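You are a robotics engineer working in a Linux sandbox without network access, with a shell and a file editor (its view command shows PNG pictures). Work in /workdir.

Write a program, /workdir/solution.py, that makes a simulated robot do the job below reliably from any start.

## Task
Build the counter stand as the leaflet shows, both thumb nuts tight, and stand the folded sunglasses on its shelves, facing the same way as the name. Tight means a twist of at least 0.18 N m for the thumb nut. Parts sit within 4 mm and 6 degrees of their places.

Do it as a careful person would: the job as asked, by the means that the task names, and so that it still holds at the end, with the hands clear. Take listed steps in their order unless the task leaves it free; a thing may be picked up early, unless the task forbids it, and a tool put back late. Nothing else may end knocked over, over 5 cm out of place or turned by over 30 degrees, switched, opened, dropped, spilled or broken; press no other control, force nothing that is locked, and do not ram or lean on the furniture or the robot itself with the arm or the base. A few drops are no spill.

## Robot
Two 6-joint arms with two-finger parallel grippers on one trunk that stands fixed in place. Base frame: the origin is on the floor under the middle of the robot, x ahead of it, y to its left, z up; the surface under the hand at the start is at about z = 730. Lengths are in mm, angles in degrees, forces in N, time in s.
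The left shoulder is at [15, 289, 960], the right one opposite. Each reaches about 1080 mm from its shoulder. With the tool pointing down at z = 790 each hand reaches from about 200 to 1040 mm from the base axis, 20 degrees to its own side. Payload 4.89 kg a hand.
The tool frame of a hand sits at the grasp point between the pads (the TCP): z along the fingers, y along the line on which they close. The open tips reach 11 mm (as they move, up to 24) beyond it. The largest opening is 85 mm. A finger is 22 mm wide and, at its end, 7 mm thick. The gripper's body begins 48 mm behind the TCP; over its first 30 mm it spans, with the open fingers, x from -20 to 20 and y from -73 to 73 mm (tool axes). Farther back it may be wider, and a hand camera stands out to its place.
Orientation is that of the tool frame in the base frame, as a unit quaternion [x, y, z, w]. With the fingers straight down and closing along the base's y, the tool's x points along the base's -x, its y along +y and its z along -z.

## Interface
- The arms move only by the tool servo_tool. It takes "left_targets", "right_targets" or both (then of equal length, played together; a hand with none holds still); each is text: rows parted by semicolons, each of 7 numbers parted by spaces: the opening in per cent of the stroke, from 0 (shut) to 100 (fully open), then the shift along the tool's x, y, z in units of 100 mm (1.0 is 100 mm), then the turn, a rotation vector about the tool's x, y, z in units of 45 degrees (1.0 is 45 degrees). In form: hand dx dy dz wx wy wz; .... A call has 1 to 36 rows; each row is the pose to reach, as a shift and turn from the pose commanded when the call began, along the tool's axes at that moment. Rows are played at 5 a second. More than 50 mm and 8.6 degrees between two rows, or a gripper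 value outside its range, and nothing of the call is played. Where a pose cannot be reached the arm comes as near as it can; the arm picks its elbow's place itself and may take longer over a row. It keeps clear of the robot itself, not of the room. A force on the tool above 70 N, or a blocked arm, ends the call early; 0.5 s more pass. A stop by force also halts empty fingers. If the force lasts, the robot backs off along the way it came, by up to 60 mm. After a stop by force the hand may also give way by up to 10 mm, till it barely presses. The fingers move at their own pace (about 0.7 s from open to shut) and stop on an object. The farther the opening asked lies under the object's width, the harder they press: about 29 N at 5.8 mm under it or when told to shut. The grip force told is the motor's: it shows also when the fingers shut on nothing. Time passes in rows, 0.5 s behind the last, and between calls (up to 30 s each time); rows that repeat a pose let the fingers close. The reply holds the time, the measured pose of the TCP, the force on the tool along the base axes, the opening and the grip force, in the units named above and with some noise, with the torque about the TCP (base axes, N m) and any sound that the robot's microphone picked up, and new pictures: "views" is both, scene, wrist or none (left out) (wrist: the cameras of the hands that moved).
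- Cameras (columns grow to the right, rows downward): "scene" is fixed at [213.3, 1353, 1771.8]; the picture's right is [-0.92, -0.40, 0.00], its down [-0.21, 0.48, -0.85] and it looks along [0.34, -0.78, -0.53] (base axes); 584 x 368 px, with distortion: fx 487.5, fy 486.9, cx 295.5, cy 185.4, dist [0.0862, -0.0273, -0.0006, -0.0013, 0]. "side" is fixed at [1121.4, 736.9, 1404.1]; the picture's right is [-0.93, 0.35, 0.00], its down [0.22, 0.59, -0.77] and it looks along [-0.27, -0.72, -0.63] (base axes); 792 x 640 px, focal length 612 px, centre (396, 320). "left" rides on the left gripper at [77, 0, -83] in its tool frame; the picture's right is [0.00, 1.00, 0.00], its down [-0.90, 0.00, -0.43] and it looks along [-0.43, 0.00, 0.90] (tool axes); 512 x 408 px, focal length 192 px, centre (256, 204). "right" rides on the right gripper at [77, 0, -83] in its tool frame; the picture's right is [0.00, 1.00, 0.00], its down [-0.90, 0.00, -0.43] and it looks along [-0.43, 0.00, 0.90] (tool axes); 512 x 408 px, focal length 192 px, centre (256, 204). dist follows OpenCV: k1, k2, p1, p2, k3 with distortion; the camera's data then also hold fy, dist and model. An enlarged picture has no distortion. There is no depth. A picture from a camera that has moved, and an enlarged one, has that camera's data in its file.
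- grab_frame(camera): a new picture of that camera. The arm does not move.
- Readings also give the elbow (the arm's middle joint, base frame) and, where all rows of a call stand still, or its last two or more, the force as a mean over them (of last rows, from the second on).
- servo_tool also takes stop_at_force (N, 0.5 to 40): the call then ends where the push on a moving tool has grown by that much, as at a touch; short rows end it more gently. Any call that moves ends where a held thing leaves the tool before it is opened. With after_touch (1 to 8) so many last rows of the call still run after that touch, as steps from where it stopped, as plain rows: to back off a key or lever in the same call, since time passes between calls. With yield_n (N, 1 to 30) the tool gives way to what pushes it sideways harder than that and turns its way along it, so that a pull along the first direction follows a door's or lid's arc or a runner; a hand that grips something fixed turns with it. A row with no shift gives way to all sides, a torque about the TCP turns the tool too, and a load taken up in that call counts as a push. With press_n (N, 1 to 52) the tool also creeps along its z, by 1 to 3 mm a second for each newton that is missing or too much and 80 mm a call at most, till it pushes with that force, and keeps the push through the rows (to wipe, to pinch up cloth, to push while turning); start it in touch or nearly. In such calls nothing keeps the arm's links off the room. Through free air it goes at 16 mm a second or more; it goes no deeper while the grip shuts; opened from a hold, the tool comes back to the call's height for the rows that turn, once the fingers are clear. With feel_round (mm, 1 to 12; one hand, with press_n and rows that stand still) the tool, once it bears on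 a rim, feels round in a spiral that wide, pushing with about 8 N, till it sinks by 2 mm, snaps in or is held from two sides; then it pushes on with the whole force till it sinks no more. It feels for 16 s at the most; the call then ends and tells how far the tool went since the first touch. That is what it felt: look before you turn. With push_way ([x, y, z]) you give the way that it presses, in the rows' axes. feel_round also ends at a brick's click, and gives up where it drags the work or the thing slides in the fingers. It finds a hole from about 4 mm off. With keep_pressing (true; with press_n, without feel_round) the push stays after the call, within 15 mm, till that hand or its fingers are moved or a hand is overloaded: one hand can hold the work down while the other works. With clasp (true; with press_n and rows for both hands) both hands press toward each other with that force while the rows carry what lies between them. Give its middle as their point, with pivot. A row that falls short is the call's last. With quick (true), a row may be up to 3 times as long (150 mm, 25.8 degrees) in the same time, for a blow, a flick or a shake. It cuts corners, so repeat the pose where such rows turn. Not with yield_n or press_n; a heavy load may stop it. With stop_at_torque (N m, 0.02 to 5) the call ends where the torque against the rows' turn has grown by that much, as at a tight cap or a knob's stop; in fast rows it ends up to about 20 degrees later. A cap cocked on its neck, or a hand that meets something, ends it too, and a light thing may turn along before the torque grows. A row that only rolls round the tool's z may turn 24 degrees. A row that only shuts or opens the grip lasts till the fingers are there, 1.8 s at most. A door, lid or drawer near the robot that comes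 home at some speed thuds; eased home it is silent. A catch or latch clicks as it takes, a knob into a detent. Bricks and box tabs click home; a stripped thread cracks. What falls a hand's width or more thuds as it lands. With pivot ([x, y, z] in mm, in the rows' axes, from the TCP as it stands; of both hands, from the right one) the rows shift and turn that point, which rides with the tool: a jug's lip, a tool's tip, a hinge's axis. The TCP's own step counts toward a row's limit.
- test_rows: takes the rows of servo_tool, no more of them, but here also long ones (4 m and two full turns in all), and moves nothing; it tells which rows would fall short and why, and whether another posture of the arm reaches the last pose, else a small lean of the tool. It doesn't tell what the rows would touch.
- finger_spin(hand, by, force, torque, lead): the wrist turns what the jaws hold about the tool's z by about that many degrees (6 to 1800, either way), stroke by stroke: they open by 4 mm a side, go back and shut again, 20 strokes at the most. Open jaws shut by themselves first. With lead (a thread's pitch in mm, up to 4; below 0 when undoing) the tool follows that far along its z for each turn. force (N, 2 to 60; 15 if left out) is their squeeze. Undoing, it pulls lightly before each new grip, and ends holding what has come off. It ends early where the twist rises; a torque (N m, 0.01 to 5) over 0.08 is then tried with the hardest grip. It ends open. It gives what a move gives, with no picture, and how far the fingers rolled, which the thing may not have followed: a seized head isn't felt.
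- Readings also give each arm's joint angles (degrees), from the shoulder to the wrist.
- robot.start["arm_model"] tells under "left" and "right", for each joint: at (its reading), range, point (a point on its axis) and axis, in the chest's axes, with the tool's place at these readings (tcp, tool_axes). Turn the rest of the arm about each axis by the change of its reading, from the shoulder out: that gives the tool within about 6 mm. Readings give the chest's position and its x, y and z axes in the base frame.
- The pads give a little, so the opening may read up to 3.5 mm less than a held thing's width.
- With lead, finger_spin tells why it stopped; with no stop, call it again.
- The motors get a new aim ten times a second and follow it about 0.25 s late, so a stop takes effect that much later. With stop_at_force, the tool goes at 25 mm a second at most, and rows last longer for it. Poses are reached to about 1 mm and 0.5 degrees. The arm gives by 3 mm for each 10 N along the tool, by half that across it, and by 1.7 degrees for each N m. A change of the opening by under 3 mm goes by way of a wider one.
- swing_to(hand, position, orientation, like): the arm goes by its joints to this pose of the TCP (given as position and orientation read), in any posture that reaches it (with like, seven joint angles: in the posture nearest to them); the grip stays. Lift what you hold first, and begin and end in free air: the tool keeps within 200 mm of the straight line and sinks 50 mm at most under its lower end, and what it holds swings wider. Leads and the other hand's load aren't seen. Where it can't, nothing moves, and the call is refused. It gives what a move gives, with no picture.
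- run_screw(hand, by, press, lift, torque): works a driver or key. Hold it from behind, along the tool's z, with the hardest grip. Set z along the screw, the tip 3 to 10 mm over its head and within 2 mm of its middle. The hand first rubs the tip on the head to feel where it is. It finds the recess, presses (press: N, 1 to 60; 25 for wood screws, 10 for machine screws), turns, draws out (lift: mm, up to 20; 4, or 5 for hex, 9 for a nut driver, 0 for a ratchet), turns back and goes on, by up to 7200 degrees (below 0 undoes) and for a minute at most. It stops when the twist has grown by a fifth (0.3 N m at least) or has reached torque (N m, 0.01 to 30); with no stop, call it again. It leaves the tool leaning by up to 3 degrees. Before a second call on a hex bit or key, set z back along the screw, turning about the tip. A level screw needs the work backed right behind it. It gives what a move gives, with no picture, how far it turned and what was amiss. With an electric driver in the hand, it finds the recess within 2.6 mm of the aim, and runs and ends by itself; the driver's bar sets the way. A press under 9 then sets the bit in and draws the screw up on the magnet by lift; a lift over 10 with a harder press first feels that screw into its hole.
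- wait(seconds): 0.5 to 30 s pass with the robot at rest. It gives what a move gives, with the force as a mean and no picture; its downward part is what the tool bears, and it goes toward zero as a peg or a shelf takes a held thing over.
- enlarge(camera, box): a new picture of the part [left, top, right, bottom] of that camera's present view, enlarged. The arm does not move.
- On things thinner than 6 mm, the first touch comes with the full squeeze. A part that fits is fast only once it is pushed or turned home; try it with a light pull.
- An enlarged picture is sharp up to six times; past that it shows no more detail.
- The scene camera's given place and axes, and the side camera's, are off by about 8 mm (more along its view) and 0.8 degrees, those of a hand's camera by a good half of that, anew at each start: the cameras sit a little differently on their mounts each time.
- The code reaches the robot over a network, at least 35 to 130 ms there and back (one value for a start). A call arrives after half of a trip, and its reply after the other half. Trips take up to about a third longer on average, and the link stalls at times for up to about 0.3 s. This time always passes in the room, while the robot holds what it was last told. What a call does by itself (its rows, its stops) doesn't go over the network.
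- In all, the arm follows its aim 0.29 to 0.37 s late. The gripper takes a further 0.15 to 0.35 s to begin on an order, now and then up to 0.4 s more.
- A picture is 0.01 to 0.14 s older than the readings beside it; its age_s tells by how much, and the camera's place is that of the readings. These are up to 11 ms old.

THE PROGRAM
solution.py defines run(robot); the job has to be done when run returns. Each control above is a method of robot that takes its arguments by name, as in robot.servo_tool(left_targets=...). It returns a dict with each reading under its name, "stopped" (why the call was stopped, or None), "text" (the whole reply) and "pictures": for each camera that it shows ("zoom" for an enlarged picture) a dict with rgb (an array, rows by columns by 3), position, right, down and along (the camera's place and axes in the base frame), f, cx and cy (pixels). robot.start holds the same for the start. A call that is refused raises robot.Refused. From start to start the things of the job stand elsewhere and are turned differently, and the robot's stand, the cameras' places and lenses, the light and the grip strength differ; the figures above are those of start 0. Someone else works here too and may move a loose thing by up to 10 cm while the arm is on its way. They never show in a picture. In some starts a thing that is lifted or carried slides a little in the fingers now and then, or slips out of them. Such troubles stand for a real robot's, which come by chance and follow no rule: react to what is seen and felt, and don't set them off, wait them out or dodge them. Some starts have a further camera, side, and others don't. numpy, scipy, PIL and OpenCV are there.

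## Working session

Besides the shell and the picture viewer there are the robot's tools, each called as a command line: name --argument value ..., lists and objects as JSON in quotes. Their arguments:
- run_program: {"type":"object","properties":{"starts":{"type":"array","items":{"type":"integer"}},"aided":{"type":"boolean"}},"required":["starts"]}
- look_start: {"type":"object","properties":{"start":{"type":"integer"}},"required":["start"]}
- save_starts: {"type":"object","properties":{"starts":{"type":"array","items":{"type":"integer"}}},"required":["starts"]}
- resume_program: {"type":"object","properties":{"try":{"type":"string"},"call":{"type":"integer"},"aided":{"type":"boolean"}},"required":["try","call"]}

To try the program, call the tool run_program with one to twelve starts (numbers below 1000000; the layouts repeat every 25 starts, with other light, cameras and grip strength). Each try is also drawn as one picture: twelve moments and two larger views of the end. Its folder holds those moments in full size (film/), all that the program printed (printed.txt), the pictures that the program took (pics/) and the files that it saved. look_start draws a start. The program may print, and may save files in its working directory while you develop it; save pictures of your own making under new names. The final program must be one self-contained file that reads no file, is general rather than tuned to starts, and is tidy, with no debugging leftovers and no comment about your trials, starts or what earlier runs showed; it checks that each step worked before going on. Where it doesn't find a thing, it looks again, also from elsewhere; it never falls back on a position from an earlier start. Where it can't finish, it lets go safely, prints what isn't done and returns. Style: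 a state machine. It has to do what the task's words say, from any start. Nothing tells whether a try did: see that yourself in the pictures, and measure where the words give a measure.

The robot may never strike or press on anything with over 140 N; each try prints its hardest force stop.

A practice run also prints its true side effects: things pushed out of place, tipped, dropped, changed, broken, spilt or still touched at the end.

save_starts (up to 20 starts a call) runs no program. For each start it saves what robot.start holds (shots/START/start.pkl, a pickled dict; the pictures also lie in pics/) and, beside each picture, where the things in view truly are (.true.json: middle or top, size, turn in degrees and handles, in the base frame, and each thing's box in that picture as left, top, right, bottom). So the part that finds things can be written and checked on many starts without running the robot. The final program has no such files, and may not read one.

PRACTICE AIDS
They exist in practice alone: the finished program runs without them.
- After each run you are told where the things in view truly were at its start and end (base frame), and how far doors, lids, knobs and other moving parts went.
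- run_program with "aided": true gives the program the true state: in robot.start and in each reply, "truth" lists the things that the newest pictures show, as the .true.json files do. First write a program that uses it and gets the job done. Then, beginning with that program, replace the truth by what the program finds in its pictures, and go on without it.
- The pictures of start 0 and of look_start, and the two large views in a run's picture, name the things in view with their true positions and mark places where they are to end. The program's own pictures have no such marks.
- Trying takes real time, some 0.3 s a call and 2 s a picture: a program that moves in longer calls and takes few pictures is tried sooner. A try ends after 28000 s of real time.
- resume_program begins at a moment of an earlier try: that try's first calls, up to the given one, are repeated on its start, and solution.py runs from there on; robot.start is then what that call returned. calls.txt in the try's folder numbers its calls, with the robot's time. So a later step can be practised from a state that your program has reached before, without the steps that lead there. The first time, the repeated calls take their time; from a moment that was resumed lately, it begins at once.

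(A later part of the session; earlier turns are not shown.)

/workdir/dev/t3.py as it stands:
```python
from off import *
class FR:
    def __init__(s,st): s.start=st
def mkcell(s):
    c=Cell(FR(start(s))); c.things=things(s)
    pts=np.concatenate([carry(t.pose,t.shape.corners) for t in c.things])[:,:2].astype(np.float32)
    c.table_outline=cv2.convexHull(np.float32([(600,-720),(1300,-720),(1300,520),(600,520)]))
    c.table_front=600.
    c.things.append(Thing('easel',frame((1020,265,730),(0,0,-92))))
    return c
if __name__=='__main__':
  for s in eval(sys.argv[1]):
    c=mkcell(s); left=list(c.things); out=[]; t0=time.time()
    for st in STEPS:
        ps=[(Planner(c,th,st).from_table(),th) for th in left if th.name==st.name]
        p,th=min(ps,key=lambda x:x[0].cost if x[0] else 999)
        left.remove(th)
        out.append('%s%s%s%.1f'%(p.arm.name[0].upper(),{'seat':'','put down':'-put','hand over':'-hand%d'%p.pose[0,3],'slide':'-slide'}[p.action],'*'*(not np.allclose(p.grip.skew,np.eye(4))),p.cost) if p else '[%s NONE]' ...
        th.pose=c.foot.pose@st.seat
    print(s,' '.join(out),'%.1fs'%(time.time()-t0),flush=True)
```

```bash
cd /workdir && cat src/e_plan.py
```

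```text
# ---------------------------------------------------------------------------- planning

STAND_OFF = 85.0
HOVER = 16.0
SKEWS = {"board": ((12, 22, 32), (12, 22, 32)), "mirror": ((), (3, 6)), "other": ((12, 22, 32), (12, 22))}
OVERHANG = 42.0


class Trouble(Exception):
    """Something did not go as planned."""


class NoWay(Trouble):
    """The arm can't get there."""


@functools.cache
def hand_boxes(opening):
    """The gripper, with a margin round all but its pads."""
    boxes = gripper_boxes(opening)
    return np.concatenate([boxes[:2], grown(boxes[2:], 3)])


def hands_of(grips, opened=False, releasing=False):
    return np.array([hand_boxes(grip.opening(releasing) if opened else grip.width) for grip in grips])


def visit_costs(arm, poses, grips, obstacles, rise, releasing=False):
    """What it costs the arm to take a part from, or leave it at, each pose by each grip (inf: it can't)."""
    tools = poses[:, None] @ tools_of(grips)
    shut, opened = hands_of(grips), hands_of(grips, True, releasing)
    stages = [(tools, shut), (along(Z, rise) @ tools, shut)]
    stages += [(tools @ along(Z, -back), opened) for back in (0, 25, 55, STAND_OFF)]
    joints, margins = arm.solve(np.array([stage for stage, _ in stages]))
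    margin = np.where(np.ptp(joints[..., 5], axis=0) < 90, margins.min(0), -1)
    room = np.where(margin > 0, 10.0, -1.0)
    for (_, hands), stage in zip(stages, joints):
        live = np.nonzero(room > 1.2)
        if len(live[0]):
            room[live] = np.minimum(room[live], clearance(arm.boxes(stage[live], hands[live[1]]), obstacles, 10))
    lean = np.degrees(np.arccos(np.clip(-tools[..., 2, 2], -1, 1)))
    costs = 0.6 * (lean / 60) ** 2 + 1.5 * np.maximum(0, 1 - margin / 20) ** 2 + 0.5 * (1 - room / 10) ** 2
    return np.where(room > 1.2, costs, np.inf)


def joint_path(arm, corners, spacing=10.0):
    """Joint angles along straight legs in joint space, about `spacing` of hand travel apart."""
    path = [corners[:1]]
    for start, end in zip(corners, corners[1:]):
        travel = np.radians(np.abs(end - start)) @ (900, 900, 550, 350, 300, 150)
        path.append(np.linspace(start, end, int(travel / spacing / 2) + 2)[1:])
    return np.concatenate(path)


def route(arm, start, goal, hand, obstacles, table, brink):
    """A free way in joint space, and the room along it: out into free air, across, and in again.

    A load is kept beyond x = `brink`, over the table, where that can be done.
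    """
    low_things = np.concatenate([obstacles, [box((500, 1500), 1200, (0, table + 45))]])

    def ways_out(joints, wanted):
        tool = arm.links(joints)[0]
        inward = unit((arm.base - place_of(tool)) * (1, 1, 0))
        shifts = np.array([up * Z + back * inward for up in (0, 30, 70, 120, 180, 250) for back in (0, 30, 80, 160)])
        tools = np.concatenate([frame(shifts) @ tool, tool @ along(Z, [-50, -110])])
        ends, margins = arm.solve(tools)
        costs = np.r_[length(shifts), 50, 110] + 8 * bool(arm.load) * np.maximum(0, brink - tools[:, 0, 3])
        usable = (margins > -2) & (np.abs(ends[:, 5] - joints[5]) < 90)
        usable[usable] = clearance(arm.boxes(ends[usable], hand), low_things, wanted) >= wanted
        least = min(clearance(arm.boxes(joints, hand), obstacles, wanted) - 2, wanted - 2)
        return [(cost, end) for cost, end in zip(costs[usable], ends[usable])
                if clearance(arm.boxes(joint_path(arm, np.array([joints, end])), hand), obstacles, wanted).min() > least]

    def free(corners, wanted):
        path = joint_path(arm, np.array(corners), 20)
        return clearance(arm.boxes(path, hand), low_things, wanted).min() > wanted - 3

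    for wanted in (35, 18, 8):
        pairs = sorted(itertools.product(ways_out(start, wanted), ways_out(goal, wanted)), key=lambda p: p[0][0] + p[1][0])
        trials = [[first, last] for (_, first), (_, last) in pairs[:100:3] + pairs[100::12]]
        trials += [[first, (first + last) / 2 + (0, -up, bend, bend - up, 0, 0), last]
                   for up, bend in ((15, 0), (30, 10), (45, 35)) for (_, first), (_, last) in pairs[::max(1, len(pairs) // 6)]]
        for corners in trials:
            if (np.array(corners) < JOINT_HIGH + 2).all() and free(corners, wanted):
                path = joint_path(arm, np.array([start, *corners, goal]), 4)
                return path, clearance(arm.boxes(path, hand), obstacles, 35)
    raise NoWay(f"the {arm.name} arm finds no free way")


def viewpoints(arm, target, points, obstacles, screens, slants, distances, prefer=None):
    """Tool frames from which the arm's camera sees the points round `target`, the best first."""
    options = np.array(list(itertools.product(range(0, 360, 20), slants, distances, range(0, 360, 45))), float)
    heading, slant, distance, roll = options.T
    rays = frame(target) @ about(Z, heading) @ about(Y, 180 - slant)
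    cameras = rays @ along(Z, -distance) @ about(Z, roll) @ about(X, -12)
    tools = cameras @ inv(CAMERA_MOUNT)
    joints, margins = arm.solve(tools)
    live = (margins > 6) & (tools[:, 2, 2] < 0.1)
    live[live] = clearance(arm.boxes(joints[live], hand_boxes(STROKE)), obstacles, 40) >= 40
    tools, joints, eyes = tools[live], joints[live], place_of(cameras[live])
    spots, index = np.unique(eyes.round(1), axis=0, return_inverse=True)
    unseen = hidden(spots, points, screens, 3).mean(1)[index]
    costs = 6 * unseen + np.abs(joints - arm.joints).max(1) / 200 + np.maximum(0, 1 - margins[live] / 25)
    costs += (distance[live] - distances[0]) / 300 + np.abs(slant[live] - slants[0]) / 50
    if prefer:
        costs += prefer(unit(target - eyes), tools)
    return tools[np.argsort(costs)]


def stroke_range(arm, axis, grip, obstacles):
    """The angles about the axis between which the hand can turn a nut, the more anticlockwise one first."""
    angles = np.arange(-150, 151, 5)
    joints, margins = arm.solve(axis @ about(Z, angles) @ grip.tool)
    free = (margins > 2) & (clearance(arm.boxes(joints, hand_boxes(grip.opening(True))), obstacles, 2) > 1)
    high = np.min(angles[~free & (angles > 0)], initial=155) - 5
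    low = np.max(angles[~free & (angles < 0)], initial=-155) + 5
    if high - low < 30:
        raise NoWay(f"the {arm.name} arm has no room to turn the nut")
    spare = max(0, high - low - 150) // 2
    return high - spare, low + spare


@dataclass(eq=False)
class Plan:
    """How a part gets on: who holds it and how, and to which pose it goes for what."""
    cost: float
    arm: Arm
    grip: Grip
    action: str
    pose: np.ndarray
    next_grip: Grip = None


def best_of(plans):
    return min(filter(None, plans), key=lambda plan: plan.cost, default=None)


def cheapest(grips, costs, count):
    order = [i for i in np.argsort(costs)[:count] if np.isfinite(costs[i])]
    return [grips[i] for i in order], costs[order]


def spread(grips, costs, count):
    """Cheap grips that differ from one another."""
    grips, costs = cheapest(grips, costs, len(grips))
    tools, chosen = tools_of(grips), []
    handicap = np.zeros(len(grips))
    for _ in range(min(count, len(grips))):
        chosen.append(np.argmin(costs + handicap))
        distance, angle = apart(tools[chosen[-1]], tools)
        handicap = np.maximum(handicap, 1.5 * np.exp(-distance / 40 - angle / 30))
        handicap[chosen] = np.inf
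    return [grips[i] for i in chosen], costs[chosen]


class Planner:
    """Finds the way of one thing to its seat: straight, from hand to hand, or by way of the table."""

    def __init__(self, cell, thing, step):
        self.cell, self.thing, self.step, self.shape = cell, thing, step, thing.shape
        self.obstacles = cell.obstacles(thing)
        self.seats = cell.foot.pose @ step.seat @ self.shape.turns
        if self.shape is MIRROR:
            self.seats = np.concatenate(along(Z, [0, 8, 16, 24, 32])[:, None] @ self.seats)
        self.drops = self.seats[:, 2, 3] - self.seats[0, 2, 3]

    def distrust(self, arm, grips):
        """The extra cost of grips like those that have failed."""
        gaps = [apart(plan.grip.tool, tools_of(grips)) for plan in self.cell.setbacks if plan.arm is arm]
        return sum(0.5 * np.exp(-distance / 30 - angle / 25) for distance, angle in gaps)

    def seating(self, arm, grips):
        """The cost of seating the thing by each grip, and the seat that goes with it."""
        costs = np.concatenate([
            visit_costs(arm, self.seats[self.drops == drop], grips, self.obstacles, self.step.entry + HOVER - drop, True)
            + drop / 3 for drop in np.unique(self.drops)])
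        if self.shape is NUT:
            turned = [np.roll(costs, notches, 0) for notches in range(6)]
            costs = np.max(turned[:3], 0) + np.tensordot((1.5, 0.4, 0.4), np.isinf(turned[3:]), 1)
        return costs.min(0) + [grip.cost for grip in grips] + self.distrust(arm, grips), self.seats[costs.argmin(0)]

    def endings(self):
        """For each arm, good grips by which it can seat the thing, with their costs."""
        return {arm: spread(self.shape.grips, self.seating(arm, self.shape.grips)[0], 24) for arm in self.cell.arms}

    @property
    def relays(self):
        """For each arm, grips from above, by which it can put the thing down for the other."""
        costs = np.array([grip.cost + 8 + 4 * grip.tool[2, 2] for grip in self.shape.grips])
        return dict.fromkeys(self.cell.arms, spread(self.shape.grips, costs, 12))

    def picks(self, grips):
        """For each arm, those of the grips by which it can take the thing, with their costs."""
        if not grips:
            return {}
        if self.shape is NUT:
            grips = [replace(grip, tool=turn @ grip.tool) for turn in self.shape.turns for grip in grips]
        taken, pose = [grip.taken() for grip in grips], self.thing.pose[None]
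        skews = length(turn_of(np.array([grip.skew for grip in grips])))
        costs = {arm: visit_costs(arm, pose, taken, self.obstacles, self.thing.rise)[0] + (skews > 0) + skews / 15
                 + self.distrust(arm, grips) for arm in self.cell.arms}
        return {arm: cheapest(grips, costs[arm], len(grips)) for arm in costs if np.isfinite(costs[arm]).any()}

    def askew(self, grips):
        """The grips turned off the part's faces, for what is too far away to take squarely."""
        thing, turned = self.thing, []
        swings, tilts = SKEWS.get(thing.name, SKEWS["other"] if not thing.carrier else ((), ()))
        for grip in grips:
            closing, pivot = (thing.pose @ grip.tool)[:3, 1], 12 * Z if thing.carrier else np.array(grip.spot)
            turns = [angle * Z for angle in swings] + [angle * unit(np.cross(Z, closing)) for angle in tilts]
            for turn in turns + [-turn for turn in turns]:
                skew = frame(pivot, turn @ thing.pose[:3, :3]) @ frame(-pivot)
                turned.append(replace(grip, skew=skew, slack=16 + length(turn) * (4 if thing.carrier else 0.9)))
        return turned

    def grip_sets(self):
        """The usual grips, then ever more strained ones."""
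        yield self.shape.grips
        steep = [grip for grip in self.shape.grips if (self.thing.pose @ grip.tool)[2, 2] < -0.4]
        leaned = [grip.leaned(angle) for grip in steep for angle in (-5, 5)]
        for grips in (leaned + self.askew(steep), self.askew(leaned)):
            reached = np.max([arm.solve(self.thing.pose @ tools_of([grip.taken() for grip in grips]))[1]
                              for arm in self.cell.arms], 0) > 0
            yield self.shape.admitted(list(itertools.compress(grips, reached)))

    def from_table(self):
        plan = None
        for grips, enough in zip(self.grip_sets(), (6, np.inf, np.inf)):
            plan = best_of([plan, self.onward(self.picks(grips))])
            if plan and plan.cost < enough:
                break
        if not plan and self.shape is MIRROR and lies_flat(self.thing.pose):
            return self.by_sliding()
        return plan

    def by_sliding(self):
        """The first leg of a way on which the mirror can be slid till it juts out over the table's near edge."""
        cell, thing, face = self.cell, self.thing, upper_face(self.thing.pose)
        beneath = [other for other in cell.things
                   if face[2, 3] > cell.table + 8 and clearance(thing.hull, other.hull) < 4]
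        obstacles, start = cell.obstacles(thing, *beneath), along(Z, cell.table + 4 - face[2, 3]) @ face

        def room(first, last, boxes):
            way = blend(first, last, np.linspace(0, 1, 20))
            return clearance(way[:, None] @ MIRROR_LYING @ MIRROR.hull, boxes[2:], 8)

        ends = [frame((cell.table_front + 65 - OVERHANG, start[1, 3] + aside, start[2, 3]), 180 * Z)
                for aside in range(-300, 301, 50)]
        ends = [end for end in ends if cell.inland(place_of(end) + 100 * X) > 90 and any(
            np.isfinite(visit_costs(arm, (end @ MIRROR_LYING)[None], MIRROR.grips, obstacles, 15)).any() for arm in cell.arms)]
        stops = frame([(x, y, 0) for x, y in itertools.product(range(-200, 201, 50), repeat=2)]) @ start
        stops = [stop for stop in stops if cell.inland(place_of(stop)) > 90]
        ways = [(apart(start, stop)[0] + apart(stop, end)[0] + 100, stop, end) for stop in stops for end in ends]
        ways += [(apart(start, end)[0], end, end) for end in ends if not beneath]
        for cost, stop, end in sorted(ways, key=lambda way: way[0]):
            first_leg = room(start, stop, obstacles)
            if first_leg.min() > first_leg[0] - 1 and room(stop, end, self.obstacles).min() > 7:
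                leg = blend(start, stop, np.linspace(0, 1, 15))
                plans = [Plan(cost + strain, arm, press, "slide", stop) for arm in cell.arms for press, strain
                         in zip(PRESSES, visit_costs(arm, leg, PRESSES, obstacles, 30).max(0)) if np.isfinite(strain)]
                if plans:
                    return best_of(plans)
        return None

    def onward(self, holds):
        """The best plan from any of the holds: {arm: (grips, costs so far)}."""
        plans = []
        for arm, (grips, costs) in holds.items():
            ends, seats = self.seating(arm, grips)
            best = np.argmin(costs + ends)
            if np.isfinite(ends[best]):
                plans.append(Plan(costs[best] + ends[best], arm, grips[best], "seat", seats[best]))
        if min((plan.cost for plan in plans), default=np.inf) > 3 and not self.shape.tall:
            plans.append(self.by_table(holds))
        if min((plan.cost for plan in plans if plan), default=np.inf) > (3 if self.shape.tall else 9):
            plans.append(self.by_hand(holds, self.endings))
        if not any(plans) and not self.shape.tall:
            fallen = {arm: hold for arm, hold in holds.items() if min(grip.tool[2, 2] for grip in hold[0]) > -0.5}
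            plans.append(self.by_hand(fallen, self.relays))
        return best_of(plans)

    def by_table(self, holds):
        spots = self.cell.free_spots(self.thing)
        if not len(spots) or not holds:
            return None
        onward = np.full(len(spots), np.inf)
        for arm, (grips, costs) in self.endings.items():
            if grips:
                onward = np.minimum(onward, (visit_costs(arm, spots, grips, self.obstacles, 20) + costs).min(1))
        plans = []
        for arm, (grips, costs) in holds.items():
            grips, costs = spread(grips, costs + [min(grip.cost, 0.6) for grip in grips], 12)
            total = visit_costs(arm, spots, grips, self.obstacles, 20, True) + costs + onward[:, None] + 1.5
            spot, grip = np.unravel_index(total.argmin(), total.shape)
            if np.isfinite(total.min()):
                plans.append(Plan(total.min(), arm, grips[grip], "put down", spots[spot]))
        return best_of(plans)

    def by_hand(self, holds, endings):
        def sweep(grips):
            opened = hands_of(grips, True)
            return tools_of(grips)[:, None] @ np.concatenate([along(Z, -back) @ opened for back in (0, 25, 55)], 1)

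        pairs = []
        for giver, (grips, costs) in holds.items():
            taker = self.cell.other(giver)
            grips, costs = spread(grips, costs + [grip.cost / 2 for grip in grips], 60)
            shut, swept = tools_of(grips)[:, None] @ hands_of(grips), sweep(grips)
            for end, end_cost in zip(*endings[taker]):
                room = np.minimum(clearance(shut, sweep([end])[0], 15),
                                  clearance(swept, end.tool @ hand_boxes(end.width), 15))
                pairs += [(cost + end_cost + 2 * (1 - gap / 15) ** 2, giver, grip, end)
                          for cost, gap, grip in zip(costs, room, grips) if gap > 4]
        pairs = sorted(pairs, key=lambda pair: pair[0])[:80:2]
        tilted = frame(turn=np.multiply.outer([-90, -45, 45, 90], [X, Y])).reshape(-1, 4, 4)
        return self.meeting(pairs, frame()[None]) or self.meeting(pairs, tilted)

    def meeting(self, pairs, tilts):
        """The best hand-over by one of the pairs of grips, with the thing tilted in one of the given ways."""
        places = [(x, y, self.cell.table + z) for x, z in ((560, 230), (690, 180), (690, 300)) for y in (-120, 0, 120)]
        poses = (frame(places)[:, None] @ about(Z, np.arange(0, 360, 20))).reshape(-1, 1, 4, 4)
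        poses = (poses @ tilts @ frame(-self.shape.middle)).reshape(-1, 4, 4)
        poses = poses[clearance(poses[:, None] @ self.shape.hull, self.obstacles, 50) >= 50]
        plans, beyond = [], np.array([self.cell.inland(place) < 0 for place in carry(poses, self.shape.middle[None])[:, 0]])
        for cost, giver, grip, end in pairs:
            taker = self.cell.other(giver)
            costs = 3 * beyond + sum(visit_costs(arm, poses, [hold], self.obstacles, 0)[:, 0]
                                     for arm, hold in ((giver, grip), (taker, end)))
            for index in np.argsort(costs)[:min(4, np.isfinite(costs).sum())]:
                backs = along(Z, [0, -STAND_OFF])
                first, second = (arm.boxes(arm.solve(poses[index] @ hold.tool @ backs)[0], hand_boxes(hold.opening()))
                                 for arm, hold in ((giver, grip), (taker, end)))
                if min(clearance(a[:, :6], np.concatenate(b), 40).min() for a, b in ((first, second), (second, first))) >= 40:
                    plans.append(Plan(cost + costs[index] / 2 + 1.5, giver, grip, "hand over", poses[index], end))
                    break
            if len(plans) >= 5:
                break
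        return best_of(plans)
```

```bash
cd /workdir && cat src/f_cell.py
```

```text
# ---------------------------------------------------------------------------- the robot in its cell

STRAIGHT_DOWN = about(Y, 180)
HOLD_DOUBT = np.array([4, 1, 3, 1.2, 5, 1.2])
HONEYCOMB = frame(sorted(((1.7 * i + 0.85 * j, 1.47 * j, 0) for i, j in itertools.product(range(-2, 3), repeat=2)
                          if abs(i + j) < 3), key=length))


class Cell(Scene):
    """The robot among the things, and its basic moves. `setbacks` are the plans that failed in the present step."""

    def __init__(self, robot):
        super().__init__()
        self.robot = robot
        self.arms = [Arm("left", robot.start), Arm("right", robot.start)]
        self.at_rest = True
        self.setbacks = []

    def other(self, arm):
        return self.arms[arm is self.arms[0]]

    def obstacles(self, *without):
        room = [box((self.table_front - 10, 1600), 1200, (0, self.table)), TRUNK]
        return np.concatenate([room] + [thing.hull for thing in self.things if thing not in without])

    def free_spots(self, thing, count=120):
        """Poses on the table at which the thing can be put down with room round it."""
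        grid = [(x, y, self.table) for x in range(520, 900, 30) for y in range(-560, 560, 30) if self.inland((x, y)) > 40]
        poses = frame(grid)[:, None] @ about(Z, np.arange(0, 360, 20)) @ frame(-thing.shape.middle * (1, 1, 0))
        poses = poses.reshape(-1, 4, 4)
        bounds = box(*zip(thing.shape.corners.min(0), thing.shape.corners.max(0)))
        room = clearance(poses[:, None] @ bounds, self.obstacles(thing)[2:], 70)
        mixing = np.random.default_rng(0).uniform(0, 20, len(poses))
        order = np.argsort(0.05 * np.abs(poses[:, 0, 3] - 740) + mixing - room)
        return poses[order[room[order] > 20][:count]]

    def call(self, control, **arguments):
        reply = getattr(self.robot, control)(**arguments)
        self.at_rest = control != "servo_tool"
        for arm in self.arms:
            if f"{arm.name}_position" in reply:
                arm.read(reply)
        for arm in self.arms:
            if arm.load:
                arm.load.pose = arm.tool @ inv(arm.hold)
                if not arm.holding:
                    raise Trouble(f"the {arm.load.name} slipped out of the hand")
        return reply

    def play(self, arm, tools, opening=None, **options):
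        """Plays tool frames as rows. Tells why the arm stopped early, if it did."""
        if opening is not None:
            arm.opening = opening
        while len(tools):
            steps = inv(arm.command) @ tools
            wide = np.nonzero(length(turn_of(steps)) > 160)[0]
            count = min([36, len(tools), *wide[:1]])
            rows = np.column_stack([np.full(count, arm.opening / STROKE * 100),
                                    place_of(steps[:count]) / 100, turn_of(steps[:count]) / 45])
            text = "; ".join(" ".join(f"{value:.6f}" for value in row) for row in rows)
            stopped = self.call("servo_tool", **{f"{arm.name}_targets": text}, **options)["stopped"]
            if stopped or "press_n" in options:
                arm.command = arm.tool
                return stopped
            arm.command, tools = tools[count - 1], tools[count:]
        return None

    def glide(self, arm, tool, step=25.0, **options):
        """A straight move."""
        distance, angle = apart(arm.command, tool)
        count = int(max(distance / step, angle / 6)) + 1
        return self.play(arm, blend(arm.command, tool, np.arange(1, count + 1) / count), **options)

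    def set_fingers(self, arm, opening):
        self.play(arm, arm.command[None], opening)

    def settle(self, arm, tool, within=0.4, tries=4):
        """Goes to a tool frame close by in free air, and trims the pose till it reads right."""
        for _ in range(tries):
            arm.command = blend(arm.command, arm.tool, 0.7)
            if self.glide(arm, tool, 12, stop_at_force=15):
                raise Trouble(f"the {arm.name} hand met something")
            if close(arm.tool, tool, within, 0.7 * within):
                break

    def travel(self, arm, tool, opening=None):
        """Takes the arm, and what it holds, through free air to a tool frame."""
        if not close(arm.tool, arm.command, 3, 0.8):
            arm.command = arm.tool
        (start, goal), (_, margin) = arm.solve(np.array([arm.command, tool]))
        if margin < -3:
            raise NoWay(f"the {arm.name} arm can't reach the pose")
        hand = [hand_boxes(round(arm.width))]
        if arm.load:
            hand.append(inv(arm.hold) @ arm.load.shape.hull)
        if opening is not None and abs(opening - arm.width) > 1:
            hand.append(hand_boxes(opening))
        obstacles = np.concatenate([self.obstacles(arm.load), grown(self.other(arm).body(), 5)])
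        path, room = route(arm, start, goal, np.concatenate(hand), obstacles, self.table, self.table_front + 140)
        tools = arm.links(path)[0]
        distance, angle = apart(tools[:-1], tools[1:])
        if arm.load:
            room = np.minimum(room, length(place_of(tools) - place_of(tool)) / 4)
        pace = np.clip(np.minimum(room[:-1], room[1:]) / 30, 0.3, 1)
        effort = np.r_[0, np.cumsum(np.maximum(distance / 46, angle / 8) / pace + 1e-6)]
        marks = np.linspace(0, effort[-1], int(effort[-1]) + 2)[int(close(tools[0], arm.command, 1, 0.2)):]
        rows = arm.links(np.column_stack([np.interp(marks, effort, joint) for joint in path.T]))[0]
        stopped = self.play(arm, np.concatenate([rows, [tool]]), opening)
        if not stopped and not close(arm.tool, tool, 6, 3):
            self.call("wait", seconds=1)
        missed = apart(arm.tool, tool)[0]
        arm.command = blend(arm.command, arm.tool, 0.6 if missed < 6 else 1)
        if stopped or missed > 12:
            raise Trouble(f"the {arm.name} arm did not arrive")

    def park(self, *arms):
        for arm in arms:
            home = frame((arm.base[0] + 380, arm.base[1] + 60 * arm.side, self.table + 330)) @ STRAIGHT_DOWN
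            if not arm.load and not close(arm.tool, home, 20, 10):
                self.travel(arm, home, STROKE)

    def look(self, arm, points, margin=0.12):
        """A picture of the arm's camera, enlarged to what it takes to show the points."""
        if not self.at_rest:
            self.call("wait", seconds=0.5)
        local = carry(inv(arm.tool @ CAMERA_MOUNT), points)
        pixels = np.clip(FOCAL * local[:, :2] / np.maximum(local[:, 2:], 1) + FRAME_SIZE / 2, 0, FRAME_SIZE)
        share = np.clip((np.ptp(pixels, axis=0) / FRAME_SIZE).max() * (1 + 2 * margin), 1 / 6, 1)
        half = FRAME_SIZE * share / 2
        middle = np.clip((pixels.min(0) + pixels.max(0)) / 2, half, FRAME_SIZE - half)
        reply = self.call("enlarge", camera=arm.name, box=[round(v) for v in (*(middle - half), *(middle + half))])
        screens = np.concatenate([arm.body()[6:-3], self.other(arm).body()])
        return Picture(reply["pictures"]["zoom"], arm, screens)

    def observe(self, arm, points, slants, distances, prefer=None, avoid=()):
        """Takes the arm's empty hand to where its camera sees the points. Tells whether it got there."""
        obstacles = np.concatenate([self.obstacles(), self.other(arm).body(), *avoid])
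        screens = np.concatenate([self.other(arm).body(), self.solids()])
        for tool in viewpoints(arm, points.mean(0), points, obstacles, screens, slants, distances, prefer)[:40:8]:
            try:
                self.travel(arm, tool, STROKE)
                return True
            except NoWay:
                continue
        return False

    def view(self, points, slants, distances, prefer=None):
        """Pictures of the points from each free hand that can get a view of them."""
        pictures = []
        for arm in self.arms:
            if not arm.load and self.observe(arm, points, slants, distances, prefer):
                pictures.append(self.look(arm, points))
                self.park(arm)
        return pictures

    def sweep(self, aside):
        """Pictures of the whole table, from places that lie `aside` of the usual ones."""
        pictures = []
        for arm, lanes in zip(self.arms, ((330, 60), (-480, -200))):
            for y, (x, pitch) in itertools.product(() if arm.load else lanes, ((700, 26), (760, 53))):
                camera = frame((x - abs(aside) / 2, y + aside, self.table + 470)) @ about(Y, 180 - pitch) @ about(Z, 90)
                try:
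                    self.travel(arm, camera @ inv(CAMERA_MOUNT), STROKE)
                except NoWay:
                    continue
                pictures.append(self.look(arm, carry(camera, np.array([(-72, -97, 100), (72, 17, 100)])), 0))
            self.park(arm)
        return pictures

    def close_in(self, arm, tool):
        """Brings the open fingers round a thing."""
        self.settle(arm, tool @ along(Z, -STAND_OFF), 1.5, 1)
        self.settle(arm, tool @ along(Z, -26), 0.7, 3)
        if self.glide(arm, tool, stop_at_force=8) and not close(arm.tool, tool, 3, 3):
            raise Trouble(f"the {arm.name} hand met something")

    def clasp(self, arm, thing, grip):
        """Shuts the fingers on a thing; on sunglasses only lightly."""
        for opening in np.arange(grip.width - 2, 5, -3.1) if "glasses" in thing.name else [0]:
            self.set_fingers(arm, opening)
            if arm.squeeze > 7:
                break
        if not arm.holding or abs(arm.width - grip.width) > 6:
            raise Trouble(f"the fingers did not find the {thing.name}")
        miss = place_of(inv(thing.pose @ grip.taken().tool) @ arm.tool) * (1, 0, 1)
        arm.load, arm.grip, arm.hold = thing, replace(grip, skew=frame()), grip.tool @ frame(miss)

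    def let_go(self, arm):
        arm.load = None
        self.set_fingers(arm, arm.grip.opening(releasing=True))
        self.glide(arm, arm.command @ along(Z, -STAND_OFF), 20)

    def measure_hold(self, arm, pictures):
        """Measures how the held thing sits between the fingers."""
        thing, tool = arm.load, next(picture.tool for picture in pictures if picture.arm is arm)
        fits, jammed = [], arm.width > arm.grip.width + 1.2 and "glasses" not in thing.name
        for scale in (1, (3, 3, 3, 8, 3, 8) if jammed else (3, 1, 3, 1, 3, 1)):
            guess = Guess(thing.shape, tool @ inv(arm.hold), tool @ along(Z, 8), HOLD_DOUBT * scale)
            fits.append(self.measure(guess, pictures, thing))
        fit = fits[1] if fits[1].agreement > fits[0].agreement + 0.05 else fits[0]
        if fit.agreement > 0.05:
            arm.hold = inv(fit.pose) @ tool
            thing.pose = arm.tool @ inv(arm.hold)

    def hover(self, arm, pose, entry, spot):
        """Holds the load over a pose that it is to enter, and looks at it and at the spot with both cameras."""
        thing, observer = arm.load, self.other(arm)
        self.travel(arm, along(Z, entry + HOVER) @ pose @ arm.hold)
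        points = np.concatenate([thing.corners, spot + 14 * CUBE])
        ways = pose @ arm.hold @ along(Z, [0, -STAND_OFF])
        room = arm.boxes(arm.solve(ways)[0], hand_boxes(arm.grip.opening()))
        across = 0.65 if thing.shape is NUT else 1
        self.observe(observer, points, (62, 50, 75), 200 + thing.shape.radius + np.array([0, 90, 200]),
                     lambda rays, _: 2 * np.abs(across - np.abs(unit(rays * (1, 1, 0)) @ arm.tool[:3, 1])), room)
        pictures = [self.look(hand, points) for hand in self.arms]
        self.measure_hold(arm, pictures)
        return pictures

    def lower(self, arm, mouth, seat, entry, slack, force):
        """Lowers the load along the mouth's axis, and on to its seat. Tells whether it came within `slack` of that."""
        def height():
            return arm.load.pose[2, 3] - seat[2, 3]

        self.settle(arm, along(Z, entry + 4) @ mouth @ arm.hold)
        stopped = self.glide(arm, along(Z, max(entry - 16, -7)) @ mouth @ arm.hold, 2, stop_at_force=force)
        if not stopped and entry > 9:
            self.glide(arm, along(Z, -7) @ seat @ arm.hold, 4, stop_at_force=force)
        before = np.inf
        while slack < height() < before - 3:
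            before, down = height(), arm.command[:3, :3].T @ -Z
            self.play(arm, np.array([arm.command] * 6), press_n=force + 3, push_way=down.tolist())
        if height() <= slack:
            return True
        self.glide(arm, along(Z, entry + 5 - height()) @ arm.command, 12)
        return False

    def insert(self, arm, mouth, seat, entry, slack):
        """Lowers the load into its seat. Where it catches on the rim, it is lifted and tried a little aside."""
        if not any(self.lower(arm, aside @ mouth, seat, entry, slack, 5) for aside in HONEYCOMB):
            raise Trouble(f"the {arm.load.name} does not go into its place")

    def lay(self, arm, pose, slack):
        """Lowers the load till it stands on what is under it, a little to the front or back if it catches."""
        if not any(self.lower(arm, place, place, 6, slack, 2.5) for place in pose @ along(Y, [0, -1.3, -2.6, 1.5])):
            raise Trouble(f"the {arm.load.name} does not go down to its place")

    def set_down(self, arm, pose, entry=0):
        self.park(self.other(arm))
        self.hover(arm, pose, entry, place_of(pose))
        if entry:
            self.insert(arm, pose, pose, entry, 7)
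        else:
            self.lay(arm, pose, 7)
        self.let_go(arm)
        self.park(self.other(arm))
```

```bash
cd /workdir && cat src/g_job.py
```

```text
# ---------------------------------------------------------------------------- the job

SNUG, TIGHT = 0.1, 0.26
ROUNDS = 24


class Job(Cell):
    """The state machine: each state does its work and returns the next one."""

    def __init__(self, robot):
        super().__init__(robot)
        self.done, self.tight, self.first_pictures = {}, [], []
        self.step = self.thing = self.plan = self.origin = self.last_seen = None
        self.rounds = 0

    def work(self):
        state = self.survey
        while state:
            try:
                state = state()
            except (Trouble, self.robot.Refused) as trouble:
                print(f"{state.__name__}: {trouble}")
                self.rounds += 1
                self.setbacks += [self.plan] * bool(self.plan)
                state = self.recover if self.rounds < ROUNDS else self.give_up

    @property
    def holder(self):
        return next((arm for arm in self.arms if arm.load), None)

    def seat(self, step):
        return self.foot.pose @ step.seat

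    def seated(self, thing):
        """The thing as it would be in the present step's seat."""
        return Thing(thing.name, self.seat(self.step), self.foot, self.step.entry + 5)

    def sits(self, thing, step, height=3):
        misses = inv(self.seat(step)) @ thing.pose @ thing.shape.turns
        x, y, z = place_of(misses[0])
        return np.hypot(x, y) < 6 and abs(z) < height and length(turn_of(misses)).min() < (15 if thing.shape is NUT else 7)

    def survey(self):
        """Finds the table and everything on it."""
        self.things, self.first_pictures = [], []
        pictures = self.first_pictures
        for arm in self.arms:
            self.find_pads(self.look(arm, carry(arm.tool, PADS.corners)))
        for aside in (0, 70, -70):
            pictures += self.sweep(aside)
            self.find_table(pictures)
            if self.calibrate(pictures):
                for name in SHAPES:
                    self.discover(name, pictures, fallen=aside < 0 and bool(SHAPES[name].grips))
                if not any(self.lacking(step.name) for step in STEPS):
                    break
        if not self.named("foot"):
            raise Trouble("the foot is not to be seen")
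        return self.align_cameras

    def align_cameras(self):
        """Takes close pictures of the foot from all sides, to learn how the hand cameras are mounted."""
        points, pictures = carry(self.foot.pose, FOOT.corners * (0.8, 1, 1)), self.first_pictures
        for arm in self.arms:
            tools = [STRAIGHT_DOWN]
            for slants, distance in (((10, 0, 20), 230), ((40, 30), 260), ((25, 10), 170), ((40, 30), 260), ((25, 10), 170)):
                def novel(_, options):
                    return -np.minimum(apart(options[:, None], np.array(tools))[1].min(1), 100) / 40

                if self.observe(arm, points, slants, (distance, distance + 60), novel):
                    pictures.append(self.look(arm, points))
                    tools.append(arm.tool)
            self.park(arm)
        if not self.calibrate(pictures):
            raise Trouble("the pictures of the foot do not agree")
        self.step, self.first_pictures = STEPS[0], []
        return self.choose

    def choose(self):
        """Goes on to the first open step, and plans the way of its part."""
        for self.step in (step for step in STEPS if step not in self.done):
            things = [thing for thing in self.named(self.step.name) if thing not in self.done.values()]
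            things = [thing for thing in things if thing.carrier is self.foot] or things
            if not things:
                return self.give_up
            if self.sits(things[0], self.step) and not things[0].unsure and (things[0].shape is not NUT or things[0] in self.tight):
                self.done[self.step], self.rounds, self.setbacks = things[0], 0, []
                continue
            if things[0].shape is BOARD and things[0].unsure:
                self.thing = things[0]
                return self.identify
            plans = {Planner(self, thing, self.step).from_table(): thing for thing in things}
            self.plan = best_of(plans)
            self.rounds += 1 if self.plan else ROUNDS // 3
            if self.rounds >= ROUNDS:
                return self.give_up
            self.thing = plans[self.plan]
            if not self.plan:
                return self.miss(self.thing, "is out of reach where it was seen")
            return self.slide if self.plan.action == "slide" else self.approach
        return self.inspect

    def identify(self):
        """Looks at the part from one side after another, till its marks tell which way round it is."""
        thing, holder, turns = self.thing, self.holder, FLIPS[self.thing.name]
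        votes, likely = 0, np.ones(len(turns), bool)
        self.park(*self.arms)
        for distance in (260, 200, 340, 260):
            faces = np.concatenate([(thing.pose @ turns[likely])[:, :3, :3] @ mark.inward for mark in MARKS[thing.name]])
            pictures = self.view(thing.corners, (55, 45, 65), distance + np.array([0, 100, 220]),
                                 lambda rays, _: 4 * (1 - (rays @ faces.T).max(1)))
            if holder:
                pictures.append(self.look(holder, thing.corners))
                self.measure_hold(holder, pictures)
            elif not self.relocate(thing, pictures):
                return self.miss(thing)
            votes += np.array([self.markings(thing, pose, pictures) for pose in thing.pose @ turns])
            likely = votes > votes.max() - 0.3
            if likely.sum() == 1:
                turn = turns[likely][0]
                thing.pose, thing.unsure = thing.pose @ turn, False
                if holder:
                    holder.turn_load(turn)
                    self.origin.pose = self.origin.pose @ turn
                return self.carry_on if holder else self.choose
        raise Trouble(f"it can't be made out which way round the {thing.name} is")

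    def approach(self):
        """Brings the open hand before the part and looks whether it is still there."""
        arm, grip, thing = self.plan.arm, self.plan.grip, self.thing
        self.park(self.other(arm))
        self.travel(arm, thing.pose @ grip.taken().tool @ along(Z, -STAND_OFF), grip.opening())
        planned = thing.pose
        if not self.relocate(thing, [self.look(arm, np.concatenate([thing.corners, place_of(planned) + 35 * CUBE]))]):
            return self.miss(thing)
        if thing.shape is NUT:
            thing.pose = frame(place_of(thing.pose) - place_of(planned)) @ planned
        return self.take if close(thing.pose, planned, 7, 5) else self.choose

    def slide(self):
        """Slides the mirror, which lies too flat to be gripped, with the finger tips pressed on it."""
        arm, press, thing = self.plan.arm, self.plan.grip, self.thing
        start, goal = (face @ press.tool for face in (upper_face(thing.pose), self.plan.pose))
        self.park(self.other(arm))
        self.travel(arm, start @ along(Z, -STAND_OFF), press.width)
        self.settle(arm, start @ along(Z, -30), 1.5, 1)
        if self.glide(arm, start @ along(Z, 5), 4, stop_at_force=5):
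            goal[2, 3] = arm.command[2, 3]
            self.play(arm, blend(arm.command, goal, np.clip(np.arange(-2, 34) / 32, 0, 1)), press_n=10)
            thing.pose = self.plan.pose @ MIRROR_LYING
        self.glide(arm, arm.command @ along(Z, -STAND_OFF))
        self.last_seen = place_of(upper_face(thing.pose))
        return self.search

    def take(self):
        """Grips the part and lifts it free."""
        arm, grip, thing = self.plan.arm, self.plan.grip, self.thing
        self.close_in(arm, thing.pose @ grip.taken().tool)
        fit = self.measure(self.expected(thing, 2), [self.look(arm, thing.corners, 0.3)], thing)
        if fit.sight > 0.25 and (fit.agreement < 0.05 or apart(fit.pose, thing.pose)[0] > 5):
            raise Trouble(f"the {thing.name} is no longer between the fingers")
        if thing.shape is NUT and self.sits(thing, self.step, 9):
            arm.grip = grip
            return self.tighten
        self.origin = replace(thing)
        self.clasp(arm, thing, grip)
        thing.carrier, thing.rise = None, Thing.rise
        self.glide(arm, along(Z, self.origin.rise) @ arm.command, 10)
        return self.carry_on

    def carry_on(self):
        """Plans the way on for the part as it is held."""
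        arm = self.holder
        self.park(self.other(arm))
        self.plan = Planner(self, self.thing, self.step).onward({arm: ([arm.grip], np.zeros(1))})
        if not self.plan:
            return self.put_back
        return {"seat": self.mount, "put down": self.put_down, "hand over": self.hand_over}[self.plan.action]

    def put_down(self):
        """Lays the part where a hand can take it afresh."""
        self.set_down(self.holder, self.plan.pose)
        self.thing.pose = self.plan.pose
        return self.choose

    def put_back(self):
        """Returns the part to where it was taken from."""
        self.set_down(self.holder, self.origin.pose, self.origin.rise - 5 if self.origin.carrier else 0)
        self.thing.move_to(self.origin)
        return self.choose

    def hand_over(self):
        """Passes the part to the other hand."""
        giver, grip, thing = self.holder, self.plan.next_grip, self.thing
        taker = self.other(giver)
        self.travel(giver, self.plan.pose @ giver.hold)
        self.travel(taker, thing.pose @ grip.tool @ along(Z, -STAND_OFF), grip.opening())
        self.measure_hold(giver, [self.look(arm, thing.corners) for arm in self.arms])
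        self.close_in(taker, thing.pose @ grip.tool)
        self.clasp(taker, thing, grip)
        self.let_go(giver)
        return self.carry_on

    def mount(self):
        """Aims the part at what it goes on, and lowers it into its seat."""
        arm, step, thing, seat = self.holder, self.step, self.thing, self.seat(self.step)
        offset = inv(seat) @ self.plan.pose
        drop = offset[2, 3]
        arm.turn_load(about(Z, -turn_of(offset)[2]))
        pictures = self.hover(arm, along(Z, drop) @ seat, step.entry - drop, place_of(seat) + step.entry * Z)
        if thing.unsure:
            return self.identify
        if not close(arm.hold, arm.grip.tool, 9, 8):
            raise Trouble(f"the {thing.name} has shifted in the hand")
        mouth = self.measure_mouth(pictures)
        if "glasses" in thing.name:
            self.lay(arm, frame(place_of(seat - mouth) / 2) @ mouth, 3)
        elif thing.shape is NUT:
            self.insert(arm, mouth, mouth, step.entry, 8)
            return self.tighten
        elif drop:
            self.insert(arm, along(Z, drop + 7) @ mouth, along(Z, drop + 7) @ seat, step.entry - drop - 7, 2)
        else:
            self.insert(arm, mouth, seat if step.supports else mouth, step.entry, 2.5)
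        return self.release

    def measure_mouth(self, pictures):
        """The present step's seat, put where the parts that it goes on are seen to stand."""
        step, seat, shifts = self.step, self.seat(self.step), []
        for support, nominal in ([(self.done[STEPS[number]], self.seat(STEPS[number])) for number in step.supports]
                                 or [(self.foot, self.foot.pose)]):
            guess = Guess(support.shape, nominal, nominal @ along(Z, 14), np.array([1, 1, 0.5, 1.5, 1.5, 1.5]))
            if support.shape is FOOT:
                guess = Guess(FOOT, nominal, seat, np.array([1.5, 1.5, 0.5, 0, 0, 0.3]))
            fit = self.measure(guess, pictures, support)
            if fit.sight > 0.2 and fit.agreement < 0 and fit.quality < 0.4:
                self.last_seen = place_of(seat)
                raise Trouble(f"the {support.name} is not in its place")
            shifts.append(fit.pose @ inv(nominal))
        left, right = (carry(shift @ seat, np.array([(x, 0, step.entry)]))[0]
                       for shift, x in ((shifts[0], -62), (shifts[-1], 62)))
        x = unit((right - left) * (1, 1, 0))
        mouth = frame_of_axes((left + right) / 2 - step.entry * Z, x, np.cross(Z, x), Z)
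        if step.name == "nut":
            mouth = self.measure(Guess(STUD, mouth, mouth, np.array([1.5, 1.5, 0.3, 0, 0, 0])), pictures).pose
        return mouth

    def tighten(self):
        """Turns the nut stroke by stroke: lightly till it is snug, then slowly with the full grip."""
        arm = self.plan.arm
        arm.load, grip, seat = None, arm.grip, self.seat(self.step)
        axis = seat @ about(Z, turn_of(inv(seat) @ arm.tool @ inv(grip.tool))[2])
        obstacles = np.concatenate([self.obstacles(self.thing), self.other(arm).body()])
        first, last = stroke_range(arm, axis @ along(Z, 1), grip, obstacles)

        def swing(end, pace, sink, **options):
            start = turn_of(inv(axis) @ arm.command @ inv(grip.tool))[2]
            shares = np.linspace(0, 1, int(abs(end - start) / pace) + 2)[1:]
            poses = axis @ along(Z, 2 - sink * shares) @ about(Z, start + shares * (end - start))
            return self.play(arm, poses @ grip.tool, **options)

        stops = 0
        for turned in range(0, 4500, first - last):
            self.set_fingers(arm, grip.opening(releasing=True))
            swing(first, 22, 0, quick=True)
            firm = stops or turned > 2800
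            self.set_fingers(arm, 0 if firm else grip.width - 3.5)
            if not arm.holding or abs(arm.width - grip.width) > 4:
                raise Trouble("the nut is not on its post")
            stopped = (swing(last, 3, 1, stop_at_torque=TIGHT) if firm else
                       swing(last, 20, 1.5, quick=True, stop_at_torque=SNUG))
            stops = stops + 1 if stopped else 0
            if stops == 3:
                self.tight.append(self.thing)
                return self.release
        self.thing.move_to(self.seated(self.thing))
        raise Trouble("the nut does not come tight")

    def release(self):
        """Lets go, and looks whether the part sits in its place."""
        arm, thing = self.plan.arm, self.thing
        thing.move_to(self.seated(thing))
        self.let_go(arm)
        found = self.relocate(thing, [self.look(hand, thing.corners, 0.25) for hand in self.arms])
        self.park(self.other(arm))
        return self.choose if found else self.miss(thing)

    def inspect(self):
        """Looks the finished stand over."""
        self.park(*self.arms)
        pictures = self.view(np.concatenate([thing.corners for thing in self.done.values()]), (45, 55, 35), (360, 440, 520))
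        for step, thing in self.done.items():
            fit = self.measure(self.expected(thing, 2), pictures, thing)
            if thing.shape is not MIRROR and fit.sight > 0.5 and not fit.plausible:
                self.step = step
                return self.miss(self.done.pop(step))
        print("The stand is built and the sunglasses stand on it.")
        return None

    def miss(self, thing, finding="is not where it was expected"):
        print(f"the {thing.name} {finding}")
        self.thing, self.last_seen = thing, place_of(thing.pose)
        return self.search

    def search(self):
        """Looks for a missing part round the place where it was last seen, then all over the table."""
        thing = self.thing
        self.park(*self.arms)
        ring = (*self.last_seen[:2], self.table + 30) + CUBE * (140, 140, 30)
        pictures = self.view(ring, (20, 35, 5, 50), (360, 440, 520))
        for aside, enough in ((None, 0.35), (0, FOUND), (70, 0)):
            if aside is not None:
                pictures += self.sweep(aside)
            for base in self.named("foot") + self.named("block"):
                fit = self.measure(self.expected(base, 1), pictures, base)
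                if fit.sight > 0.3 and fit.agreement < 0.1 and fit.quality < 0.4:
                    self.relocate(base, pictures)
            if self.holder:
                self.last_seen = None
                return self.carry_on
            if self.relocate(thing, pictures, fallen=True):
                nearer = self.view(thing.corners, (35, 20, 50), 170 + thing.shape.radius + np.array([0, 80, 160]))
                if self.relocate(thing, nearer + pictures[:2], fallen=True) > enough:
                    self.last_seen = None
                    return self.choose
        return self.give_up

    def recover(self):
        """Draws the empty hands back after trouble, and takes the work up again."""
        for arm in self.arms:
            arm.command = arm.tool
        for arm in self.arms:
            dropped = arm.load and not arm.holding
            if dropped:
                thing, arm.load, self.last_seen = arm.load, None, place_of(arm.load.pose)
                places = [self.origin, self.seated(thing)]
                thing.move_to(min(places, key=lambda place: length((place_of(place.pose) - self.last_seen)[:2])))
            elif arm.load:
                arm.grip = replace(arm.grip, tool=arm.hold)
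            others = np.concatenate([self.obstacles(), self.other(arm).body()])
            if dropped or not arm.load and clearance(arm.body(), others) < 25:
                self.set_fingers(arm, max(arm.opening, min(arm.width + RELEASE_SLACK, STROKE)))
                self.glide(arm, arm.command @ along(Z, -STAND_OFF), stop_at_force=15)
        if not self.step:
            return self.survey
        if self.last_seen is not None:
            return self.search
        if not self.holder:
            return self.choose
        return self.carry_on if len(self.setbacks) % 3 else self.put_back

    def give_up(self):
        """Puts back what is held, clears the hands and tells what is left undone."""
        for _ in range(3):
            try:
                self.recover()
                if self.holder:
                    self.put_back()
                self.park(*self.arms)
                break
            except (Trouble, self.robot.Refused) as trouble:
                print(f"give_up: {trouble}")
        print("Not done:", ", ".join(step.name for step in STEPS if step not in self.done) or "the last check")
        return None


def run(robot):
    Job(robot).work()
```

```bash
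cd /workdir && cat dev/t14.py dev/ed.py dev/cl.py dev/t6.py; ls runs | tail -30; cat dev/drop.py
```

```text
from cl import *
import glob
PLAIN=Shape(MIRROR.solids,None)
for r in sorted(glob.glob('/workdir/runs/018_start*')+glob.glob('/workdir/runs/02[01]_start*')):
    run=r.split('/')[-1]
    try: R=Run(run)
    except Exception: continue
    I=[i for i,c in enumerate(R.C) if c['shape']=='mirror' and c['kind']=='measure' and c['state']=='mount'][:1]
    for i in I:
        S,g,P,wo=R.case(i); s=run[1:3]+run[9:].rjust(3)
        for sh,k in((MIRROR,1),(PLAIN,1),(MIRROR,(1,.4,1,.3,1,.3)),(PLAIN,(1,.4,1,.3,1,.3))):
            f=S.measure(replace(g,shape=sh,doubt=g.doubt*k),P,*wo); e=vs('mirror',f.pose,P); d=inv(g.pivot)@f.pose@inv(g.pose)@g.pivot
            s+=' | q%.2f a%.2f %4.1f %4.1f %2.0f'%(f.quality,f.agreement,e[0],e[1],(e[3]+90)%180-90)
        print(s,flush=True)
def sub(path,*pairs):
    path='/workdir/'+path; s=open(path).read()
    for a,b in pairs:
        assert s.count(a)==1,(path,a,s.count(a))
        s=s.replace(a,b)
    open(path,'w').write(s)
from vl import *
ALL=dict(SHAPES,stud=STUD,pads=PADS)
NEWCAMS=pickle.load(open('/workdir/dev/newcams.pkl','rb'))
class Run:
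    def __init__(s,run):
        s.C,s.raw=pickle.load(open(f'/workdir/runs/{run}/cases.pkl','rb')); s.arms={n:A(n) for n in('left','right')}; s.cache={}; s.name=run
        if not s.raw[0].get('new'):
            st=start(int(run.split('start')[1]))
            for h in s.arms:
                d=st['pictures'][h]; m=frame_of_axes(d['position'],d['right'],d['down'],d['along'])
                far={('4','right'):4.04,('12','right'):2.4}.get((run.split('start')[1],h),0)
                b=place_of(m@along(Z,-far)@inv(CAMERA_MOUNT))-place_of(Arm(h,st).tool)
                for p in s.raw.values():
                    if p['arm']==h: p['mount']=frame(-b)@p['mount']@along(Z,-far)
    def pic(s,n):
        if n not in s.cache:
            if len(s.cache)>40: s.cache.clear()
            s.cache[n]=pic_of(s.raw[n],s.arms); s.cache[n].truth=s.raw[n]['truth']
        return s.cache[n]
    def case(s,i):
        c=s.C[i]; S=Scene(); S.table_outline=c['outline']; S.things=[Thing(n,p) for n,p,w in c['things']]
        for n,(e,t) in c['cams'].items(): s.arms[n].errors,s.arms[n].table_tone=e[:6],t
        if s.name in NEWCAMS and c['state'] not in('survey','align_cameras'):
            for n,a in s.arms.items(): a.errors=NEWCAMS[s.name][n][:6]
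        wo=[t for t,(n,p,w) in zip(S.things,c['things']) if w]
        held=c['state'] in('mount','hand_over','put_down','put_back') and 'guess' in c and c['guess'][2][4]>=5
        for a in s.arms.values(): a.load=wo[0] if held else None
        g=Guess(ALL[c['shape']],*c['guess']) if 'guess' in c else None
        return S,g,[s.pic(n) for n in c['pics']],wo
NM2=dict(NM,**{'sample sunglasses':'glasses'})
def vs(name,pose,P):
    shape=ALL[name]; n=name.split()[-1] if 'glasses' in name else name; c=[t for p in P for t in p.truth if NM2[t['name']]==n]
    if not c: return None
    mid=carry(pose,(shape.middle*(1,n!='glasses',1))[None])[0]; t=min(c[::-1],key=lambda t:round(length(t['centre']-mid),1))
    return np.r_[t['centre']-mid,(t['yaw']-np.degrees(np.arctan2(pose[1,0],pose[0,0]))+180)%360-180,t['tilt']]
def show(run,idx,k=.8,cols=3,tint=False,crop=None):
    R=Run(run) if isinstance(run,str) else run; ims=[]
    for i in idx:
        S,g,P,wo=R.case(i); c=R.C[i]; sh=ALL[c['shape']]
        for p in P[:4]:
            ims.append(draw(p,[(sh,c['fit']['pose'])]+([(sh,g.pose,(0,0,255))] if g and 0 else []),k,boxes=S.solids(*wo),label='#%d %s'%(i,p.arm.name),crop=crop))
            if tint: ims.append(cv2.resize(cv2.cvtColor((p.tint(sh.colour)*255).astype(np.uint8),cv2.COLOR_GRAY2BGR),None,fx=k,fy=k))
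    mont(ims,cols)
if __name__=='__main__': show(sys.argv[1],eval(sys.argv[2]),*map(eval,sys.argv[3:]))
"""planner on a logged state"""
from t3 import *
def cell_of(run,i=-1):
    C,_=pickle.load(open(f'/workdir/runs/{run}/cases.pkl','rb')); k=C[i]
    c=Cell(FR(start(int(run.split('start')[1])%25))); c.table_outline=k['outline']; c.table_front=c.table_outline[:,0,0].min(); c.things=[Thing(n,p) for n,p,w in k['things']]
    b=c.named('block')[0]
    for t in c.things:
        if t.name in('upright','mirror','short post','long post') and length(place_of(inv(b.pose)@t.pose)[:2])<110: t.carrier,t.rise=b,26
    return c
def desc(g): return 'spot %s lean %.0f'%(g.spot,np.degrees(np.arctan2(-g.tool[0,2] if abs(g.tool[1,1])>.5 else -g.tool[1,2],-g.tool[2,2])))
def diag(c,th,st):
    P=Planner(c,th,st); pk=P.picks(th.shape.grips)
    for a in c.arms:
        g,k=pk.get(a,([],[])); e,ek=P.endings[a]
        print(' ',a.name,'picks',len(g),[(desc(x),round(y,1)) for x,y in list(zip(g,k))[:4]]); print('      ends',len(e),[(desc(x),round(y,1)) for x,y in list(zip(e,ek))[:4]])
    p=P.from_table(); print('  plan',p and (p.action,p.cost))
if __name__=='__main__':
    c=cell_of('015_start24'); diag(c,c.named('mirror')[0],STEPS[8])
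    c=cell_of('015_start17'); diag(c,c.named('nut')[0],STEPS[4])
    for s,k in((14,2),(14,3),(18,8)):
        c=mkcell(s); left=list(c.things)
        for st in STEPS[:k]:
            th=[t for t in left if t.name==st.name][0]; left.remove(th); th.pose=c.foot.pose@st.seat
        for th in left:
            if th.name==STEPS[k].name: print(s,k,th.name,th.pose[:3,3],turn_of(th.pose)[2],'foot',c.foot.pose[:3,3],turn_of(c.foot.pose)[2]); diag(c,th,STEPS[k])
015_start9
016_start11
016_start14
016_start24
016_start4
017_start12
017_start4
017_start8
018_start32
018_start33
018_start35
018_start42
018_start43
018_start44
018_start45
018_start46
018_start47
018_start48
018_start49
019_start2
019_start7
020_start50
020_start57
020_start60
020_start68
020_start73
021_start0
021_start11
021_start43
021_start7

class Dev(Dev):
    rng=None
    def align_cameras(self):
        r=super().align_cameras()
        self.pending=list(DROPS); self.rng=np.random.default_rng(int(self.arms[0].base[2]*7+self.foot.pose[0,3]*100))
        for i,s in enumerate(STEPS):
            if i not in KEEP: self.done[s]=Thing(s.name,frame((3000,0,0)))
        return r
    def inspect(self):
        self.done={s:t for s,t in self.done.items() if t in self.things}
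        return super().inspect()
    def play(self,arm,tools,opening=None,**o):
        if arm.load and not o and len(tools)>10 and self.state in('mount','hand_over','put_down') and STEPS.index(self.step) in self.pending and self.origin.pose[2,2]>.9:
            self.pending.remove(STEPS.index(self.step)); k=min(int(self.rng.integers(5,13)),len(tools)-4)
            super().play(arm,tools[:k],opening); self.notes.append('%.0f DROP %s at %s'%(self.t,arm.load.name,place_of(arm.load.pose)))
            return super().play(arm,tools[k:k+3],min(arm.width+12,85))
        return super().play(arm,tools,opening,**o)
```

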